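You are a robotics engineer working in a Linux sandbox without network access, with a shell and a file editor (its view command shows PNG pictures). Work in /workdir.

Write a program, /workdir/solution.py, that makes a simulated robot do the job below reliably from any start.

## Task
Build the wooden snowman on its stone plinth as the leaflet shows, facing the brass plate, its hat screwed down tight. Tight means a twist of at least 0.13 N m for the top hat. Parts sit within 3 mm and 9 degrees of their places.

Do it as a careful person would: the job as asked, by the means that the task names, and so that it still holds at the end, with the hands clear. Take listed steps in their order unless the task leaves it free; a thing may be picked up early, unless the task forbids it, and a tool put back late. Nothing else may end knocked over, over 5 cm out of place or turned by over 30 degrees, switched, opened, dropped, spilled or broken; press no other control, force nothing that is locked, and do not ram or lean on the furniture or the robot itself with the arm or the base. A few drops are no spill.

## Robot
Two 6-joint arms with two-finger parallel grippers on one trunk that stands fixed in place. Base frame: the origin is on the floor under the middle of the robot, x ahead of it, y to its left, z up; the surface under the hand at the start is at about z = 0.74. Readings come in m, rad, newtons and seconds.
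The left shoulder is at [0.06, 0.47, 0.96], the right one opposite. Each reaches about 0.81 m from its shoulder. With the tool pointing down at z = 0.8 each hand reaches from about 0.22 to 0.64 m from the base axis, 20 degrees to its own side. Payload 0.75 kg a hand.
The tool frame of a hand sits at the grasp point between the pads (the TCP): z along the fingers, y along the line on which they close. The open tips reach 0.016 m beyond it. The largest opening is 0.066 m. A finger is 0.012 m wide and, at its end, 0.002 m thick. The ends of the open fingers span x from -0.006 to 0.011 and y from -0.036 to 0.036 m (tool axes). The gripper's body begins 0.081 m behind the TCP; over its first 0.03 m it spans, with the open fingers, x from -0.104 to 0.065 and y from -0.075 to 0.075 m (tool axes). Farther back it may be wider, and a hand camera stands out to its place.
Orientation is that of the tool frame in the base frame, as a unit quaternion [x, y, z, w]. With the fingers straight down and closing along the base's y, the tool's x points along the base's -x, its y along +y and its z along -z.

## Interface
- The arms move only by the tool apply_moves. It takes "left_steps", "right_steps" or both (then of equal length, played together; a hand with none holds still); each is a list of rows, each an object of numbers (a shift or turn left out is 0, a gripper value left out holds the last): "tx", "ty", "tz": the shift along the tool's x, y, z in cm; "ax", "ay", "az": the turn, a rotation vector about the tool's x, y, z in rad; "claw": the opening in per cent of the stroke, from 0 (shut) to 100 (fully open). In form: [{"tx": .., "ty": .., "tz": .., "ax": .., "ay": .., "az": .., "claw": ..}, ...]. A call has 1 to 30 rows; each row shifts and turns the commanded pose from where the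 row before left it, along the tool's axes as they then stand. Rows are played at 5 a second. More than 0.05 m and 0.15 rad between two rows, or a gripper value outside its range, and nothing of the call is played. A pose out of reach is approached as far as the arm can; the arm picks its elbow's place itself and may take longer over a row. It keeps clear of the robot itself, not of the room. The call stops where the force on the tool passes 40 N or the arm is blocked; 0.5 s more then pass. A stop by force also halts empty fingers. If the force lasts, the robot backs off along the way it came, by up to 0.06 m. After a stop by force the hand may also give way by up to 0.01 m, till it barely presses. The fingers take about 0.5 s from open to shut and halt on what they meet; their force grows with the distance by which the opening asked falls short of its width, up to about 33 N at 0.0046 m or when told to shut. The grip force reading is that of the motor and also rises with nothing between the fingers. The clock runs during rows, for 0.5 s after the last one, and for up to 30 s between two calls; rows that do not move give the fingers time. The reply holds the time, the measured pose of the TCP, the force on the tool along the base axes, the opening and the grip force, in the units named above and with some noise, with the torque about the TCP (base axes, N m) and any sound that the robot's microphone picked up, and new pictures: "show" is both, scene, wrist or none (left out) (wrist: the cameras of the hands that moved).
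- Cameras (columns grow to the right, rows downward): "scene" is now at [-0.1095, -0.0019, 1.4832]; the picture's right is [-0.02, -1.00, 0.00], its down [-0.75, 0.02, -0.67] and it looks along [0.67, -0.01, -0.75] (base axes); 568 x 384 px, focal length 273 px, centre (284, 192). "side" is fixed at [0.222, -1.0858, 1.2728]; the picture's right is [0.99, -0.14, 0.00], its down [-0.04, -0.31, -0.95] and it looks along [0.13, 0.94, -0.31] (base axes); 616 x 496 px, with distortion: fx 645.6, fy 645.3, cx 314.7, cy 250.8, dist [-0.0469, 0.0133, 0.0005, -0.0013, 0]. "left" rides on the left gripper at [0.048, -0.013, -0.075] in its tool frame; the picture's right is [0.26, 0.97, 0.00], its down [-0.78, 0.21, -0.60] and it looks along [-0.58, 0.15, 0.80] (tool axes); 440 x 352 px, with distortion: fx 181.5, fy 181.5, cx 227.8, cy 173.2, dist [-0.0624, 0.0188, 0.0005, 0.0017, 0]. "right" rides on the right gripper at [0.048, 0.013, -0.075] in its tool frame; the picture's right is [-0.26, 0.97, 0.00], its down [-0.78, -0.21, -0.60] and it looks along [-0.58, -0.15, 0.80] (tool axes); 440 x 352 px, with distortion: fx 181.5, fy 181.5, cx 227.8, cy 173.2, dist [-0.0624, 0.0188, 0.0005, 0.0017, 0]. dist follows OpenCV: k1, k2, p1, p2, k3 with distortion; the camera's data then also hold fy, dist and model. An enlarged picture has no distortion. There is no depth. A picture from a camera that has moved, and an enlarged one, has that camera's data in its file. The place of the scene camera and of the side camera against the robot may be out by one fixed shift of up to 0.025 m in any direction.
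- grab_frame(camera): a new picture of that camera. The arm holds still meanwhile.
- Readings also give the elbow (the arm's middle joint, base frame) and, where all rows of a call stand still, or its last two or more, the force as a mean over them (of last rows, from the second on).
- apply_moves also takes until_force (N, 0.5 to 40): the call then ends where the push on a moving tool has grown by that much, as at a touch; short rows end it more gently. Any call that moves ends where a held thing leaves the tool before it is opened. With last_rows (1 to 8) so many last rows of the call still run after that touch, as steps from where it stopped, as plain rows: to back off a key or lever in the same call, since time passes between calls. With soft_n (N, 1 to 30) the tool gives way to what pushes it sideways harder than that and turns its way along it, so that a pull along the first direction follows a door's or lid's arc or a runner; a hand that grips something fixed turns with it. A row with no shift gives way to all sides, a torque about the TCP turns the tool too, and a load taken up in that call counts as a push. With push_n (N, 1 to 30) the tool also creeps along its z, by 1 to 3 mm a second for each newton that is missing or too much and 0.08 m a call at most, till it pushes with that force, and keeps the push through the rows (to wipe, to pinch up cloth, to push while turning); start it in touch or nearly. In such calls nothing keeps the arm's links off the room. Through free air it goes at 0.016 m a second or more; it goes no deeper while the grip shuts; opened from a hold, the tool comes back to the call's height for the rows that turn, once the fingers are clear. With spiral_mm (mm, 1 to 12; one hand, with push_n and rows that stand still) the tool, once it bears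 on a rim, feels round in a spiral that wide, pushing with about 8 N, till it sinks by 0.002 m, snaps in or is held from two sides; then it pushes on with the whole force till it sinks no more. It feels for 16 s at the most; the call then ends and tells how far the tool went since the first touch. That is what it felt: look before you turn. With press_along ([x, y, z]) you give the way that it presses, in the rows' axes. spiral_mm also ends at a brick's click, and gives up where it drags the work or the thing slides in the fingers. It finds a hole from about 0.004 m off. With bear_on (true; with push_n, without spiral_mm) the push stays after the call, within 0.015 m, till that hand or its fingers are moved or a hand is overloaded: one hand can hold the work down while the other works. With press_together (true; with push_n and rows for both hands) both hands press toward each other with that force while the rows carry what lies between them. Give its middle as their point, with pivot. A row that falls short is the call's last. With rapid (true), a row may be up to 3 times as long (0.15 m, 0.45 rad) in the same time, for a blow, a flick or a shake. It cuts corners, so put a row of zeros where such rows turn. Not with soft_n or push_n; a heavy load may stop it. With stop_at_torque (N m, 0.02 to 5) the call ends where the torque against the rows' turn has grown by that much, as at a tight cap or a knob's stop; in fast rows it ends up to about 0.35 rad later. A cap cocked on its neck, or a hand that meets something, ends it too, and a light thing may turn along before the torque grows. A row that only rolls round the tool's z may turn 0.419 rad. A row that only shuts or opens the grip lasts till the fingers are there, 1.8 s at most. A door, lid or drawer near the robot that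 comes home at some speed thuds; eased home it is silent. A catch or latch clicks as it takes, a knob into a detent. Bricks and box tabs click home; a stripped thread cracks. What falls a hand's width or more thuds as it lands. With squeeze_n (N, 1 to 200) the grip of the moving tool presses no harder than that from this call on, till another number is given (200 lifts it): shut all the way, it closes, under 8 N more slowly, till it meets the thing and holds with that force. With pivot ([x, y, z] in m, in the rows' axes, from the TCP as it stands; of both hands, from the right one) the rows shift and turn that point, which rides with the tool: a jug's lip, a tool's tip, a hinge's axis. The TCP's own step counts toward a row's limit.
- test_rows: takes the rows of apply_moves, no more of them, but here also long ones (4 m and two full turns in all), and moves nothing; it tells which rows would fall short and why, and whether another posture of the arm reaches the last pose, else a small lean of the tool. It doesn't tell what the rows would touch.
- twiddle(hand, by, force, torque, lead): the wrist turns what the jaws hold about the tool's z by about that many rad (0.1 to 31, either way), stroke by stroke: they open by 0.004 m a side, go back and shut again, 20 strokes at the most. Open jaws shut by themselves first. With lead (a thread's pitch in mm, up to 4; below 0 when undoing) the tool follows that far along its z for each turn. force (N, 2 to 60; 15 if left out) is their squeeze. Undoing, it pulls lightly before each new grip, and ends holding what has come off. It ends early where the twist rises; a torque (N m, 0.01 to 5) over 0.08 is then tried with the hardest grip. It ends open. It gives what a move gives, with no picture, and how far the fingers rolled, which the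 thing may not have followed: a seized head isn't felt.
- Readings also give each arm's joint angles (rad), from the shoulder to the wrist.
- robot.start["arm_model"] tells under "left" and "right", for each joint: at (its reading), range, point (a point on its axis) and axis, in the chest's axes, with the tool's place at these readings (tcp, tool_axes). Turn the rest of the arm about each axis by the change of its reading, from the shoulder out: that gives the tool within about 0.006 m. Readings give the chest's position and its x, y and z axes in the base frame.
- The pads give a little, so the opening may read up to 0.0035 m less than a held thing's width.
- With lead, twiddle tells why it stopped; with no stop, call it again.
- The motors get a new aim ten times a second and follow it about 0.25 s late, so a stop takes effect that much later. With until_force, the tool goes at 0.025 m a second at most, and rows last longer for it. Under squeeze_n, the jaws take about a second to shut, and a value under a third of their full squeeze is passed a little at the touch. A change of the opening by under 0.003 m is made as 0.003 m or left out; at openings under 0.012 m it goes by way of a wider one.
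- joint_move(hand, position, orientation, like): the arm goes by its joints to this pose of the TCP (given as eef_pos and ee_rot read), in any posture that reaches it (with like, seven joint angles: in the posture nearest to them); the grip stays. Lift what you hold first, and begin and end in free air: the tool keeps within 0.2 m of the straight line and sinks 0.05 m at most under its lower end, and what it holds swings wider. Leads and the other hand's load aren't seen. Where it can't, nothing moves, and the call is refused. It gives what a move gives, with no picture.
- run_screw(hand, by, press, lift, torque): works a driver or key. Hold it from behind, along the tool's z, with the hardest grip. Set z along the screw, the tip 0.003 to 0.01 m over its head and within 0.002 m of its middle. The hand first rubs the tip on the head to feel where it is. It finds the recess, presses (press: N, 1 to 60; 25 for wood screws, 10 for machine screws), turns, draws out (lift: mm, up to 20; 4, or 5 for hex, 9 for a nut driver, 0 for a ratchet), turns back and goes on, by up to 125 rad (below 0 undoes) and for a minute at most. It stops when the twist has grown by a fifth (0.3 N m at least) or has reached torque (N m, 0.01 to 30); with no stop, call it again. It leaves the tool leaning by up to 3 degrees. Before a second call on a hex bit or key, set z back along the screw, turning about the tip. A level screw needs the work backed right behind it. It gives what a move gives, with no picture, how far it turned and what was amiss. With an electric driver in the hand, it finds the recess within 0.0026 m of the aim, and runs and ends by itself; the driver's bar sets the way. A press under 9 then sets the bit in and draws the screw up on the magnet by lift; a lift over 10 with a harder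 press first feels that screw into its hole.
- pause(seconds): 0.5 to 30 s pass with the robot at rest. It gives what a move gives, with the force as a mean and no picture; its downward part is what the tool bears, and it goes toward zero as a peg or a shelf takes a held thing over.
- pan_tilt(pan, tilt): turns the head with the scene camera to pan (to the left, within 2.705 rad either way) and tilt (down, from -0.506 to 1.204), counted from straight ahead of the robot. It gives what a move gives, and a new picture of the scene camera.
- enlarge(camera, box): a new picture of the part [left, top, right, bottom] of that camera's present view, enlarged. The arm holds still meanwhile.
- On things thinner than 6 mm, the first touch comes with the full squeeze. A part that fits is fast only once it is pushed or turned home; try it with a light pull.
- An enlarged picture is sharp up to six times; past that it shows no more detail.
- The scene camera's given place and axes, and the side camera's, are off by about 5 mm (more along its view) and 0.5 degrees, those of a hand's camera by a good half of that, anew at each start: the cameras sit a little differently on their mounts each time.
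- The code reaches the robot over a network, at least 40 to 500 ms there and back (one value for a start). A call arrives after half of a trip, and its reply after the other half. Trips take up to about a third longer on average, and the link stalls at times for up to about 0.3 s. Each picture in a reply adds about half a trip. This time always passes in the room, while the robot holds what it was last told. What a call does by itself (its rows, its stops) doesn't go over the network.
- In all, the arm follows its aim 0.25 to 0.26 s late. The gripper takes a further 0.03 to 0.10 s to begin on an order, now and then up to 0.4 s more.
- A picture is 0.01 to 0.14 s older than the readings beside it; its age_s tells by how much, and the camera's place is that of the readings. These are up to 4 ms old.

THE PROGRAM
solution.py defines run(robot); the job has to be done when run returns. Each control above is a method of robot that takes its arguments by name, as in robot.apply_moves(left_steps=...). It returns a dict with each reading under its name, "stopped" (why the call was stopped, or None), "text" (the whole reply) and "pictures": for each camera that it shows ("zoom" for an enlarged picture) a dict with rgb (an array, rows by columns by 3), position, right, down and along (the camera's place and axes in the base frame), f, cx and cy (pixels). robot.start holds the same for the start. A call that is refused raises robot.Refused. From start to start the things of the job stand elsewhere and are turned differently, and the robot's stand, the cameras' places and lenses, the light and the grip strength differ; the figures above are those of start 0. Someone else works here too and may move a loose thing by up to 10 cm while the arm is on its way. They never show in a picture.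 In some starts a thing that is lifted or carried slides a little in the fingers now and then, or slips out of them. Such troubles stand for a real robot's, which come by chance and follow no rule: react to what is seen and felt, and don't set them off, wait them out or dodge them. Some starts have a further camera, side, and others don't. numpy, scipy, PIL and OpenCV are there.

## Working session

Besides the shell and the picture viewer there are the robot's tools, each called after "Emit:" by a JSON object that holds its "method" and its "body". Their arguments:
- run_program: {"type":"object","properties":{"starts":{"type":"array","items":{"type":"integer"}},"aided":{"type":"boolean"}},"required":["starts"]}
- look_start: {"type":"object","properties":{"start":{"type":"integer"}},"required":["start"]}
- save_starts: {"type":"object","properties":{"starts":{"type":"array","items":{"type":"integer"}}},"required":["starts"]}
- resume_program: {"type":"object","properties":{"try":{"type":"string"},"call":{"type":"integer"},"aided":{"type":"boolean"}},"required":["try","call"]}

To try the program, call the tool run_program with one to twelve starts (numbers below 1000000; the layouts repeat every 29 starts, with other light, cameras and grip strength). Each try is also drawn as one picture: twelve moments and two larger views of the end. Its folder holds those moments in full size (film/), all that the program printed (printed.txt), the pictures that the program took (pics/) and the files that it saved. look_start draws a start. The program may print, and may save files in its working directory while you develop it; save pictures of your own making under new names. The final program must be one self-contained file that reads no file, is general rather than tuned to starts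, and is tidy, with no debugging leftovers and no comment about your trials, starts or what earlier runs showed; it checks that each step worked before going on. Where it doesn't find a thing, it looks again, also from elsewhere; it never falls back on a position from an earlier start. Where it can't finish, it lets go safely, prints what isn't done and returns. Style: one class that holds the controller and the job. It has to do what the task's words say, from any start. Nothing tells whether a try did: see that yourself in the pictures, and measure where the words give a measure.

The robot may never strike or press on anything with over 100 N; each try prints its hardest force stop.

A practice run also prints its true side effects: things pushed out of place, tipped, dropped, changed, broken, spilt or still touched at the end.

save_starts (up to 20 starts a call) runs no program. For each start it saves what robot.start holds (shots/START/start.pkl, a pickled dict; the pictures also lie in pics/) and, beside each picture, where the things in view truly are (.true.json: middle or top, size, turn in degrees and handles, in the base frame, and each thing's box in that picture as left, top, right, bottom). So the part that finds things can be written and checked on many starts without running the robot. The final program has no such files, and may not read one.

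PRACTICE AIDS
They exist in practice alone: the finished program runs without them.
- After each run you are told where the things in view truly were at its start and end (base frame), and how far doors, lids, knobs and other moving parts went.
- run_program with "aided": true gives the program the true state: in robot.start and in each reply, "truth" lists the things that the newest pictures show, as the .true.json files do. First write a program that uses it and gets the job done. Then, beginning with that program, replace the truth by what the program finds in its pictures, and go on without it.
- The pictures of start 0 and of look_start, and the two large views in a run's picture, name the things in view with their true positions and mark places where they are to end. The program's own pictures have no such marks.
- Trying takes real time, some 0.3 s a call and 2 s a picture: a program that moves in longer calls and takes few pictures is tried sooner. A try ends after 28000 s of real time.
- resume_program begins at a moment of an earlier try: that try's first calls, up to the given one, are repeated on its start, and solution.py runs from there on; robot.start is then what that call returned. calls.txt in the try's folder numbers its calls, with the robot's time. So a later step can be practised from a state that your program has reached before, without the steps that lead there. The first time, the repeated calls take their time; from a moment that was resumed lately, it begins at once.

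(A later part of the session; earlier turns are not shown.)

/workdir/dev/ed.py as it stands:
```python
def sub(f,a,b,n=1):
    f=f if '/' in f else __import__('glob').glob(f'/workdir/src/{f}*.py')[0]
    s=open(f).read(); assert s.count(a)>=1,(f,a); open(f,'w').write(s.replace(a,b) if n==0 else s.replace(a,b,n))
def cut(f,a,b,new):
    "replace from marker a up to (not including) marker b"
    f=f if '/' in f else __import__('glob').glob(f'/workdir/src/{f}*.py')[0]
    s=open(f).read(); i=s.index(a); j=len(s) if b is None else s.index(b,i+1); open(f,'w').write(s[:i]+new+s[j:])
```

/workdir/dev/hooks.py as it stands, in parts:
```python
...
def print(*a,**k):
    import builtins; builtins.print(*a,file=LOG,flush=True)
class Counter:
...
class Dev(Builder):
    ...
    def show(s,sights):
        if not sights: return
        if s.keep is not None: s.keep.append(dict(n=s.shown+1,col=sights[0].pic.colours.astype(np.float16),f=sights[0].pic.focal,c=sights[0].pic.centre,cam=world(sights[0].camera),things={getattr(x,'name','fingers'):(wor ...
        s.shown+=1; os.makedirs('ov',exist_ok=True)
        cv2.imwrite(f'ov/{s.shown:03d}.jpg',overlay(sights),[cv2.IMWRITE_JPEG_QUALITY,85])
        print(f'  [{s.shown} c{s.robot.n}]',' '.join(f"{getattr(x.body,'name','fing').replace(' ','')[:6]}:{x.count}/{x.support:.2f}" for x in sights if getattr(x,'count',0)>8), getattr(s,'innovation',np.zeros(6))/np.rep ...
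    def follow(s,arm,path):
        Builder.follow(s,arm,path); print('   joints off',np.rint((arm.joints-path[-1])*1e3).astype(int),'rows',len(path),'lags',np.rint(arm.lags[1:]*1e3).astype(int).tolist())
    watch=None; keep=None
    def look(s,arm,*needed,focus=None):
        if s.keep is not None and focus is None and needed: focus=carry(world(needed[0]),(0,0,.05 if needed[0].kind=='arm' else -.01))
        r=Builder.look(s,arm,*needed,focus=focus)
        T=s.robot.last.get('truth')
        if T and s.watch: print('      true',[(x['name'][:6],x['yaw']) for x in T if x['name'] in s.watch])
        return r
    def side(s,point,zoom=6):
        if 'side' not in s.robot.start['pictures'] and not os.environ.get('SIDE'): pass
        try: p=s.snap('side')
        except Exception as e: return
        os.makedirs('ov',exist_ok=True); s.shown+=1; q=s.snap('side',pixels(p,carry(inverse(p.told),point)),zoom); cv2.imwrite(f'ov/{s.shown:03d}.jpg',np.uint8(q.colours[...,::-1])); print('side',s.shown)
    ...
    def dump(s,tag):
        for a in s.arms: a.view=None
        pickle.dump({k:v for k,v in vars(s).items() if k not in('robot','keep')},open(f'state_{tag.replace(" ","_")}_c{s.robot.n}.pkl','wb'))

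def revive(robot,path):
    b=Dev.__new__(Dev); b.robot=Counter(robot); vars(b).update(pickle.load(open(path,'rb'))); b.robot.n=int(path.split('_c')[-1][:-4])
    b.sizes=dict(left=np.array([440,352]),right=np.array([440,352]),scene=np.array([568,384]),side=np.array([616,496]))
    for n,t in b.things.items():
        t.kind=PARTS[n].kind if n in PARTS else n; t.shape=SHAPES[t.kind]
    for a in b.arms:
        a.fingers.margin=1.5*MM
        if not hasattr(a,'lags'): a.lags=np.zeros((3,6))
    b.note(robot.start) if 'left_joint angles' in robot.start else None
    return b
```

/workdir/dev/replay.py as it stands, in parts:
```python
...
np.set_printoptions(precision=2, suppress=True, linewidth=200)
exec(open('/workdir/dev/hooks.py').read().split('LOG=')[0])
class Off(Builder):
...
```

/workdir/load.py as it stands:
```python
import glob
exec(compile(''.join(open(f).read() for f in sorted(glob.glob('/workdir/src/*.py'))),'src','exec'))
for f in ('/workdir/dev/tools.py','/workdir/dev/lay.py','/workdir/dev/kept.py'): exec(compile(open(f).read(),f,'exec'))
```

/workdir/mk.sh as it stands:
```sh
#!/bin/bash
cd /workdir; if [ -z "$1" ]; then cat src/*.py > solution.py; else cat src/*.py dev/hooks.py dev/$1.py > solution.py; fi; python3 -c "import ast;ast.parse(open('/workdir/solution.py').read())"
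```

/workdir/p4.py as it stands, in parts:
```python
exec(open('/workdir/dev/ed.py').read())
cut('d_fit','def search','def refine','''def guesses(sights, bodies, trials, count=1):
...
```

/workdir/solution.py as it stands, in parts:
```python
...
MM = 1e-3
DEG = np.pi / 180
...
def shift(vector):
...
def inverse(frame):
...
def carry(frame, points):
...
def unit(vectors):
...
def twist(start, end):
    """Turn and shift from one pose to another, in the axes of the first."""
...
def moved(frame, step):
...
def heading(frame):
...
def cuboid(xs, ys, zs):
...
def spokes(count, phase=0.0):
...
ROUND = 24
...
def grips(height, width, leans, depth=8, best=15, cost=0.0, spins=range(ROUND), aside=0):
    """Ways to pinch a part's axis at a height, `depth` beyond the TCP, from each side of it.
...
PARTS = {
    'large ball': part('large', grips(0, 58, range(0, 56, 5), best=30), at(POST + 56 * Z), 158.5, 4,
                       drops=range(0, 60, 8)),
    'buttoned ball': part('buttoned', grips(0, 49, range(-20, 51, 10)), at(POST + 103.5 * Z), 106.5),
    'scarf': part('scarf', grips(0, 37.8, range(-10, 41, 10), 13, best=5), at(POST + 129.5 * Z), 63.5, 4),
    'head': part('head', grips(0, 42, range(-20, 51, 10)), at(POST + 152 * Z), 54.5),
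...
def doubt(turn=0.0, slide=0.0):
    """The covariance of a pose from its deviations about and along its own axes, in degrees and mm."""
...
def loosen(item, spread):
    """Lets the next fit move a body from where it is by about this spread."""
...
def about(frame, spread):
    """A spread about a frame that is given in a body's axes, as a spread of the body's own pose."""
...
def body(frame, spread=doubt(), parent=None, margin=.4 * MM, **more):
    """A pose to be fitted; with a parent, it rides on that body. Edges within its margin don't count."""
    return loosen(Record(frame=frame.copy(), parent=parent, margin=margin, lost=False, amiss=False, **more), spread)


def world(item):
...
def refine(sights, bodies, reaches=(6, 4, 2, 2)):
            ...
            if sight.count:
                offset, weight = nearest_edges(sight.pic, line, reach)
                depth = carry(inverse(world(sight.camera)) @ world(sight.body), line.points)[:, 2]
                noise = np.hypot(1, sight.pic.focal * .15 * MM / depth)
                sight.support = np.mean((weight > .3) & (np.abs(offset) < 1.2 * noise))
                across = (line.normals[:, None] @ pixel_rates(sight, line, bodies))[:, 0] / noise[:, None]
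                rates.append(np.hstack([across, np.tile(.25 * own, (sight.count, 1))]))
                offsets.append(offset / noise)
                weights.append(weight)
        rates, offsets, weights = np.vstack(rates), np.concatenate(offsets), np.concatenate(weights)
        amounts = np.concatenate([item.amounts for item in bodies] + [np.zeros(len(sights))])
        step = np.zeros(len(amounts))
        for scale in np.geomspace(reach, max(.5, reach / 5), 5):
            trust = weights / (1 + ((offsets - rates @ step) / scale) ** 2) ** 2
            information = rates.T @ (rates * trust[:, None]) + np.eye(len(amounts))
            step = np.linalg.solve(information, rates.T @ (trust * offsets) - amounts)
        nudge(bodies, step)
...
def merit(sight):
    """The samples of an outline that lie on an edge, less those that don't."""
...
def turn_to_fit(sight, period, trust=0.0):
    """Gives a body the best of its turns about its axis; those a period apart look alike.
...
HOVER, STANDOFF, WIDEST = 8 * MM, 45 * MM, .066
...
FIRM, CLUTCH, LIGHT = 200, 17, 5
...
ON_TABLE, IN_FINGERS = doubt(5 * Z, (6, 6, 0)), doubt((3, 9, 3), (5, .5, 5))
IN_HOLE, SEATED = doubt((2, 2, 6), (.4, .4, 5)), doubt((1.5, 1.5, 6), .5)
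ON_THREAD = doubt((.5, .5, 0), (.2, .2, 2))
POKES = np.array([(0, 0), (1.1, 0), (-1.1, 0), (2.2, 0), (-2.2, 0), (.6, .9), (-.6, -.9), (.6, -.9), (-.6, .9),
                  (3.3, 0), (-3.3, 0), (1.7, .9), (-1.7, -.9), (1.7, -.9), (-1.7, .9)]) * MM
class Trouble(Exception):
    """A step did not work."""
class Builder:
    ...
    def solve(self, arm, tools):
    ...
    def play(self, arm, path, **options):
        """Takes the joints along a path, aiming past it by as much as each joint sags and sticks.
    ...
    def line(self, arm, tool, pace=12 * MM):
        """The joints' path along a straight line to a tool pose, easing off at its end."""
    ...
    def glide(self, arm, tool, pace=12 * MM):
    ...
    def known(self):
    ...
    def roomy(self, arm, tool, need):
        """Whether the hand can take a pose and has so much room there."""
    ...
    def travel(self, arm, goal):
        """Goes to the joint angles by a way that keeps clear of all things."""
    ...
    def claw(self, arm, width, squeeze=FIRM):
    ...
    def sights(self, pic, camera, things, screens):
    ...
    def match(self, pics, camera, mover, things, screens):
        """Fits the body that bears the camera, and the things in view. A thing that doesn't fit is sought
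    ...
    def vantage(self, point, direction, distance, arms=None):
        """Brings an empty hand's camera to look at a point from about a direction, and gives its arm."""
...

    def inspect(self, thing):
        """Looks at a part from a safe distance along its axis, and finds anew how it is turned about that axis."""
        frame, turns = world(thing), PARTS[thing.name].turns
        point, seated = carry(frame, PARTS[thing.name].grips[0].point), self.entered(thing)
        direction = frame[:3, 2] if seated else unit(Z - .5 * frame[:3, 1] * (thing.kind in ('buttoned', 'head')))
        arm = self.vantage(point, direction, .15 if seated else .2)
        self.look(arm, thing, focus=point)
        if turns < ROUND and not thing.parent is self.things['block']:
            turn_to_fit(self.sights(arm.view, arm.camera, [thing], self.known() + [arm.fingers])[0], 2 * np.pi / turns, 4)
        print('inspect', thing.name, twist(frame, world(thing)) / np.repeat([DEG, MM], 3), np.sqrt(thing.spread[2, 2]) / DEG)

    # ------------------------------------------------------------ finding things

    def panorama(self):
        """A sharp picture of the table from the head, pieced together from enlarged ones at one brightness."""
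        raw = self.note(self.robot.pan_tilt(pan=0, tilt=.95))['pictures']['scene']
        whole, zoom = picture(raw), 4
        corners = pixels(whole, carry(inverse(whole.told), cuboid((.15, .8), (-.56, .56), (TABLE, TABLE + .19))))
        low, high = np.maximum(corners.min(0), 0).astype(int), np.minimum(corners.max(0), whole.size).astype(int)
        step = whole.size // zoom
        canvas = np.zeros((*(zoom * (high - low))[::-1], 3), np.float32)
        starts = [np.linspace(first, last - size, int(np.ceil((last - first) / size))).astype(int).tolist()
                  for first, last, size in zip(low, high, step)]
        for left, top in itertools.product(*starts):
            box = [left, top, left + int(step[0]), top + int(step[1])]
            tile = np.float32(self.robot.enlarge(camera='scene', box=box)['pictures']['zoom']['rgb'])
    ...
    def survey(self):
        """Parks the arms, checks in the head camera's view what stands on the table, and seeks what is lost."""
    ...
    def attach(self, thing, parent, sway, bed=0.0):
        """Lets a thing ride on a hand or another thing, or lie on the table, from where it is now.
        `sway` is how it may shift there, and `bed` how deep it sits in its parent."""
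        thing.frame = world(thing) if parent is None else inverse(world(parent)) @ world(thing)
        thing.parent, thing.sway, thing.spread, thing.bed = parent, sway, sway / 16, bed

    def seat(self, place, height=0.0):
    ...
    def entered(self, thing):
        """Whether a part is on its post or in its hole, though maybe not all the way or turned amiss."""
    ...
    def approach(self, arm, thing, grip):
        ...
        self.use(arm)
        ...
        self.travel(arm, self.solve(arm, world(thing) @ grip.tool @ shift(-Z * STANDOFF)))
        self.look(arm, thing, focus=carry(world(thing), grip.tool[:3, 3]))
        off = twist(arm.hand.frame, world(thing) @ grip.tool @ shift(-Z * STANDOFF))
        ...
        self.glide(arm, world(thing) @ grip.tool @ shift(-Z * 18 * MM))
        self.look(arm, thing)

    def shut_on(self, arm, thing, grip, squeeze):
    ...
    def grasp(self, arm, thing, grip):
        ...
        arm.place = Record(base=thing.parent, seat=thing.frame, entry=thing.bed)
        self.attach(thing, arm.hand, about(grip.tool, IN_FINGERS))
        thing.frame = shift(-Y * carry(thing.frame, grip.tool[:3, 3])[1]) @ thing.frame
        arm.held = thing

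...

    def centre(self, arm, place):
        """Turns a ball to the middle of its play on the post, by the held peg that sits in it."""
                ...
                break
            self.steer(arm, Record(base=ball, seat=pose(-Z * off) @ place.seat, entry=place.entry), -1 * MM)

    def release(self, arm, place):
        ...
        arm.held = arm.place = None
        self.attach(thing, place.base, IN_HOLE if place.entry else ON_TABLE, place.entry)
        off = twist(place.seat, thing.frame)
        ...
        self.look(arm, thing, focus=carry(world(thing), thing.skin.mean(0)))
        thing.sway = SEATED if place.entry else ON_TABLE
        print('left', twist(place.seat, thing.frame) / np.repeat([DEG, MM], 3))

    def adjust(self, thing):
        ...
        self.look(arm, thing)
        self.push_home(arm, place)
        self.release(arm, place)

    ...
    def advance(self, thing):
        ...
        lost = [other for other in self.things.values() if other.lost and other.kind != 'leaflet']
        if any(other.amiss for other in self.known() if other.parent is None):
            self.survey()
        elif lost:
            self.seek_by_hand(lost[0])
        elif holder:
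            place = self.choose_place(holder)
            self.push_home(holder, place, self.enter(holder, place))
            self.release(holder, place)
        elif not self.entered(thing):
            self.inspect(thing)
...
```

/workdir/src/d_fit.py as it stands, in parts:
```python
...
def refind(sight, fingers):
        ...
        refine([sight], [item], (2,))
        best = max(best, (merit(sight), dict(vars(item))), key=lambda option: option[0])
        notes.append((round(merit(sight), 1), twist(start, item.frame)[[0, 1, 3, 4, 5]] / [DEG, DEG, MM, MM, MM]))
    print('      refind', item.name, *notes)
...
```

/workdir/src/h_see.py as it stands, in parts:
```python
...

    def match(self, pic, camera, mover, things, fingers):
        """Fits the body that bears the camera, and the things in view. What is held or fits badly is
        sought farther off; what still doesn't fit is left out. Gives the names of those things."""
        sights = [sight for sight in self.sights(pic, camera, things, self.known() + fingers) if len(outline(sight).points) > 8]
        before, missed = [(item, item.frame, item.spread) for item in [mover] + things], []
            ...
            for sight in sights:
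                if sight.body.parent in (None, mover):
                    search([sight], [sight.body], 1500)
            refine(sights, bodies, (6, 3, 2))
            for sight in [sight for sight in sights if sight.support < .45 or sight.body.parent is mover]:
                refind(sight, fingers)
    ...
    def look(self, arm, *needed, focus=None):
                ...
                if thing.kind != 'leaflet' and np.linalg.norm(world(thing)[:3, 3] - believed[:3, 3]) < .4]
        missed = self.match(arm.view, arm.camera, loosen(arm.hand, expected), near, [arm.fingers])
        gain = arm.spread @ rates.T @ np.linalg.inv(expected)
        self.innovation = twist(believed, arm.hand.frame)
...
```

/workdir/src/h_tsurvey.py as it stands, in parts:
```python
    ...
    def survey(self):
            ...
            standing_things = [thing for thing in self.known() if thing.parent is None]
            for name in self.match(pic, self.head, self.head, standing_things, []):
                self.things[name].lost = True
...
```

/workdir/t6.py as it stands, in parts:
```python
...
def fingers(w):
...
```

```bash
cd /workdir; cat > p5.py <<'EOF'
exec(open('/workdir/dev/ed.py').read())
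sub('d_fit','lost=False, amiss=False, **more','lost=False, amiss=False, trust=1, **more')
sub('d_fit','weights.append(weight)','weights.append(weight * sight.body.trust)')
sub('d_fit','''        best = max(best, (merit(sight), dict(vars(item))), key=lambda option: option[0])
''','''        best = max(best, (merit(sight), dict(vars(item), anchor=item.frame)), key=lambda option: option[0])
''')
sub('h_see','def match(self, pic, camera, mover, things, fingers):','def match(self, pic, camera, mover, things, fingers=(), subject=None):')
sub('h_see','''What is held or fits badly is
        sought farther off;''','''The subject, and what fits badly, is
        sought farther off;''')
sub('h_see','self.known() + fingers)','[*self.known(), *fingers])')
sub('h_see','if sight.body.parent in (None, mover):','if sight.body.parent is None:')
sub('h_see','sight.support < .45 or sight.body.parent is mover]','sight.support < .45 or sight.body is subject]')
sub('h_t','standing_things, [])','standing_things)')
sub('h_see','''        missed = self.match(arm.view, arm.camera, loosen(arm.hand, expected), near, [arm.fingers])
''','''        if arm.held and arm.held.parent is arm.hand:
            arm.held.frame, arm.held.spread = arm.held.anchor, about(inverse(arm.held.anchor), GRIPPED)
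        missed = self.match(arm.view, arm.camera, loosen(arm.hand, expected), near, [arm.fingers], arm.held)
''')
sub('g_b','IN_HOLE, SEATED','GRIPPED = doubt(1, (.5, .2, .5))\nIN_HOLE, SEATED')
sub('i_plan','''thing.parent, thing.sway, thing.spread, thing.bed = parent, sway, sway / 16, bed
''','''thing.parent, thing.sway, thing.spread, thing.bed, thing.trust = parent, sway, sway / 16, bed, 1

    def hold(self, arm, thing):
        """Lets a part ride in the fingers. One camera tells a slim part's distance badly, so it is trusted little."""
        self.attach(thing, arm.hand, about(inverse(world(thing)) @ arm.hand.frame, IN_FINGERS))
        arm.held, thing.anchor, thing.trust = thing, thing.frame, .02 if PARTS[thing.name].peg else 1

    def lodge(self, thing, place, free):
        """Lets a part ride at a place, with those of its deviations from the seat that are free there."""
        self.attach(thing, place.base, IN_HOLE if place.entry else ON_TABLE, place.entry)
        thing.frame = moved(place.seat, twist(place.seat, thing.frame) * free)
''')
cut('h_see','    def inspect','    # ------------------------------------------------------------ finding' if 0 else None,'''    def inspect(self, thing):
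        """Looks at a part from a safe distance along its axis, and finds anew how it is turned about that axis."""
        frame, turns, seated = world(thing), PARTS[thing.name].turns, self.entered(thing)
        direction = frame[:3, 2] if seated else unit(Z - .5 * frame[:3, 1] * (thing.kind in ('buttoned', 'head')))
        arm = self.vantage(carry(frame, PARTS[thing.name].grips[0].point), direction, .15 if seated else .2)
        self.look(arm, thing)
        if turns < ROUND and thing.parent is not self.things['block']:
            self.look(arm, thing, focus=carry(world(thing), thing.skin))
            turn_to_fit(self.sights(arm.view, arm.camera, [thing], self.known() + [arm.fingers])[0], 2 * np.pi / turns, 4)
        print('inspect', thing.name, twist(frame, world(thing)) / np.repeat([DEG, MM], 3), np.sqrt(thing.spread[2, 2]) / DEG)

    def watch(self, arm, place, guided):
        """Looks closely at the held part by a place, and gives its twist from the seat. Where a hole or a
        post guides the part, that tells how it lies in the fingers."""
        thing = arm.held
        mouth = carry(self.seat(place, place.entry), np.multiply(cuboid((-20, 20), (-20, 20), (-30, 0)), MM))
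        if guided:
            self.lodge(thing, place, (1, 1, 1, 0, 0, 1))
        try:
            self.look(arm, thing, *filter(None, [place.base]), focus=np.vstack([mouth, carry(world(thing), thing.skin)]))
        finally:
            if guided:
                self.hold(arm, thing)
        return twist(self.seat(place), world(thing))
''')
sub('j_h','self.look(arm, thing, focus=carry(world(thing), grip.tool[:3, 3]))','self.look(arm, thing)')
cut('j_h','        self.attach(thing, arm.hand, about(grip.tool','    def centre','''        self.hold(arm, thing)
        if not arm.place.entry:
            thing.anchor = shift(-Y * carry(thing.frame, grip.tool[:3, 3])[1]) @ thing.frame

    def lift(self, arm):
        """Lifts the held part, or draws it out of its hole in short steps and sees that the holder stays behind."""
        thing, source = arm.held, arm.place
        first, before = self.seat(source), thing.frame
        if source.entry:
            height, stride = twist(first, world(thing))[5], (4 if source.entry < .04 else 30) * MM
            for _ in range(8):
                if height > source.entry - 5 * MM:
                    break
                aim = min(height + stride, source.entry - 3 * MM)
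                self.play(arm, self.line(arm, first @ shift(Z * aim) @ inverse(thing.frame), 4 * MM))
                source.base.spread = source.base.spread + source.base.sway / 16
                off = self.watch(arm, source, twist(first, world(thing))[5] < source.entry - 1.5 * MM)
                height = off[5]
                print('draw', aim, off / np.repeat([DEG, MM], 3), twist(first, self.seat(source)) / np.repeat([DEG, MM], 3))
            else:
                raise Trouble(f'the {thing.name} sticks in the {source.base.name}')
            self.claw(arm, 0)
            self.glide(arm, first @ shift(Z * (source.entry + 2 * HOVER)) @ inverse(thing.frame), 6 * MM)
        else:
            self.glide(arm, shift(Z * 2 * HOVER) @ arm.hand.frame, 6 * MM)
        arm.place = None
        self.look(arm, thing, focus=carry(world(thing), thing.skin))
        print('in hand', twist(before, thing.frame) / np.repeat([DEG, MM], 3), arm.width)

    def steer(self, arm, place, height, aside=np.zeros(3), guided=False):
        """Moves the held part to a height over its seat, and gives how far from there it is then seen."""
        base, free = place.base, height > place.entry
        tool = self.seat(place, height) @ shift(aside) @ inverse(arm.held.frame)
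        (self.follow if free else self.play)(arm, self.line(arm, tool, (12 if free else 5) * MM))
        if not free and base and base.name in PARTS:
            base.spread = base.spread + doubt(1.5 * Z, .1)
        off = self.watch(arm, place, guided) - np.r_[0, 0, 0, aside]
        print('steer', round(height / MM, 1), off / np.repeat([DEG, MM], 3), aside[:2] / MM, round(heading(base.frame) / DEG, 1) if base else '')
        return off

    def poke(self, arm, place, aside):
        """Lines the held part up just over its hole or post and pushes gently. Tells whether it went in."""
        snug = PARTS[arm.held.name].snug
        for hover in (4, 3, 2.5, 2, 2, 2):
            off = self.steer(arm, place, place.entry + hover * MM, aside)
            if hover < 4 and np.hypot(*off[3:5]) < (.6 if snug else 1) * MM and np.abs(off[:3]).max() < 2 * DEG:
                break
        mouth = place.entry if snug else place.entry - 15.5 * MM
        for push in (3, 6, 9):
            before, off = off, self.steer(arm, place, mouth - push * MM, aside)
            if off[5] < max(mouth - 4.3 * MM, 2 * MM):
                return True
            if off[5] > before[5] - 1 * MM:
                break
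        return False

    def enter(self, arm, place):
        """Brings the held part to its hole or post and pokes, a little elsewhere each time, till it goes in.
        A peg that is stopped stands on the rim, which tells its tip's distance from the camera."""
        thing, pokes = arm.held, list(POKES)
        for height in (place.entry + STANDOFF, place.entry + 12 * MM):
            tool = self.seat(place, height) @ inverse(thing.frame)
            if height < place.entry + STANDOFF or self.roomy(arm, tool, 15 * MM):
                self.travel(arm, self.solve(arm, tool))
                self.look(arm, thing)
        arm.place = place
        if not place.entry:
            return
        for _ in range(12):
            ray = unit(carry(inverse(self.seat(place, place.entry)), world(arm.camera)[:3, 3]))
            if self.poke(arm, place, np.dot(pokes[0], [unit(ray * (1, 1, 0)), unit(np.cross(Z, ray))])):
                return
            depth = place.entry - .4 * MM - twist(self.seat(place), world(thing))[5]
            mend = ray * depth / ray[2] if PARTS[thing.name].peg and ray[2] > .4 else 0 * ray
            print('MEND', mend / MM)
            thing.anchor = thing.frame = thing.frame @ shift(mend)
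            pokes = pokes if np.hypot(*mend[:2]) > .7 * MM else pokes[1:]
            self.play(arm, self.line(arm, shift(self.seat(place)[:3, 2] * (place.entry + 7 * MM - twist(self.seat(place), world(thing))[5])) @ arm.hand.frame))
            self.watch(arm, place, False)
        raise Trouble(f'the {thing.name} does not go in')

    def push_home(self, arm, place):
        """Pushes the held part down to its seat, harder while it doesn't move."""
        thing, snug = arm.held, PARTS[arm.held.name].snug
        if snug and place.entry:
            self.claw(arm, 0, LIGHT)
        height, push = twist(self.seat(place), world(thing))[5], 1 * MM
        for _ in range(16):
            aim = max(height - (6 if snug else 40) * MM, place.drop)
            before, height = height, self.steer(arm, place, aim - push, guided=place.entry > 0)[5]
            push += 2 * MM * (height > (before + aim) / 2 or aim == place.drop)
            if height < place.drop + .8 * MM or push > 12 * MM:
                break
        if place.base and place.base.name in PARTS:
            self.centre(arm, place)

''')
sub('j_h',"entry=place.entry), -1 * MM)","entry=place.entry), -1 * MM, guided=True)")
cut('j_h','''        self.attach(thing, place.base, IN_HOLE if''','''        thing.sway = SEATED''','''        self.lodge(thing, place, (0, 0, 1, 0, 0, PARTS[thing.name].snug))
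        self.glide(arm, arm.hand.frame @ shift(-Z * STANDOFF))
        self.look(arm, thing, focus=np.vstack([carry(world(thing), thing.skin), self.seat(place)[:3, 3] + .03 * spokes(4)]))
''')
sub('j_h','''        self.look(arm, thing)
        self.push_home(arm, place)''','''        self.push_home(arm, place)''')
sub('k_job','''            self.push_home(holder, place, self.enter(holder, place))
''','''            self.enter(holder, place)
            self.push_home(holder, place)
''')
sub('k_job','''        if any(other.amiss for other in self.known() if other.parent is None):
            self.survey()
''','''        if any(other.amiss for other in self.known() if other.parent is None):
            self.survey()
        elif thing.amiss and not holder:
            self.inspect(thing)
''')
h='/workdir/dev/hooks.py'
cut(h,'    watch=None; keep=None','    def side','    keep=None\n')
cut(h,"    b.sizes=dict","    for n,t","")
sub(h,"""    import builtins; builtins""","""    if a and a[0]=='      refind' and max([x[0] for x in a[3:]]+[-99])<a[2]: return
    if a and a[0]=='      refind': a=a[:3]+max(a[3:],key=lambda x:x[0])
    import builtins; builtins""")
sub(h,"for a in s.arms: a.view=None","for a in s.arms: a.view=None; a.lens=Record(size=a.lens.size,focal=a.lens.focal,centre=a.lens.centre)")
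EOF
python3 p5.py && ./mk.sh full && python3 -m pyflakes solution.py 2>/dev/null | head; python3 - <<'EOF'
exec(open('/workdir/load.py').read())
print('ok')
EOF
```

```text
ok
```

```bash
cd /workdir && ls && wc -l src/*.py dev/*.py solution.py && cat mk.sh lg.sh
```

```text
b0.pkl
dev
ident.npy
lg.sh
load.py
m.png
m2.png
mk.sh
mont.py
p1.py
p2.py
p3.py
p4.py
p5.py
pics
runs
shots
side0.pkl
solution.py
src
src_bak1
start0
t1.py
t10.py
t11.py
t12.py
t13.py
t14.py
t15.py
t16.py
t17.py
t18.py
t19.py
t2.py
t20.py
t3.py
t4.py
t5.py
t6.py
t7.py
t8.py
t9.py
    76 src/a_geom.py
   176 src/b_shapes.py
   147 src/c_parts.py
   288 src/d_fit.py
    70 src/e_arm.py
    69 src/f_plan.py
   176 src/g_builder.py
   121 src/h_see.py
    95 src/h_tsurvey.py
   139 src/i_plan.py
   218 src/j_hands.py
   122 src/k_job.py
    57 dev/base.py
    36 dev/ctl.py
    22 dev/e1.py
     5 dev/e10.py
    16 dev/e11.py
    16 dev/e2.py
    14 dev/e3.py
    24 dev/e4.py
    11 dev/e5.py
     5 dev/e6.py
    12 dev/e7.py
     9 dev/e8.py
    31 dev/e9.py
     7 dev/ed.py
     5 dev/full.py
    64 dev/hooks.py
     9 dev/kept.py
    14 dev/lay.py
    10 dev/mos.py
    16 dev/rect.py
    24 dev/replay.py
    82 dev/tools.py
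  1766 solution.py
  3952 total
#!/bin/bash
cd /workdir; if [ -z "$1" ]; then cat src/*.py > solution.py; else cat src/*.py dev/hooks.py dev/$1.py > solution.py; fi; python3 -c "import ast;ast.parse(open('/workdir/solution.py').read())"
#!/bin/bash
# lg.sh run [tail]: the log without fit lines
d=$(ls -d /workdir/runs/$1* | tail -1); grep -v -e '^  \[' -e 'joints off' $d/log.txt | cut -c1-${3:-170} | tail -${2:-60}
```

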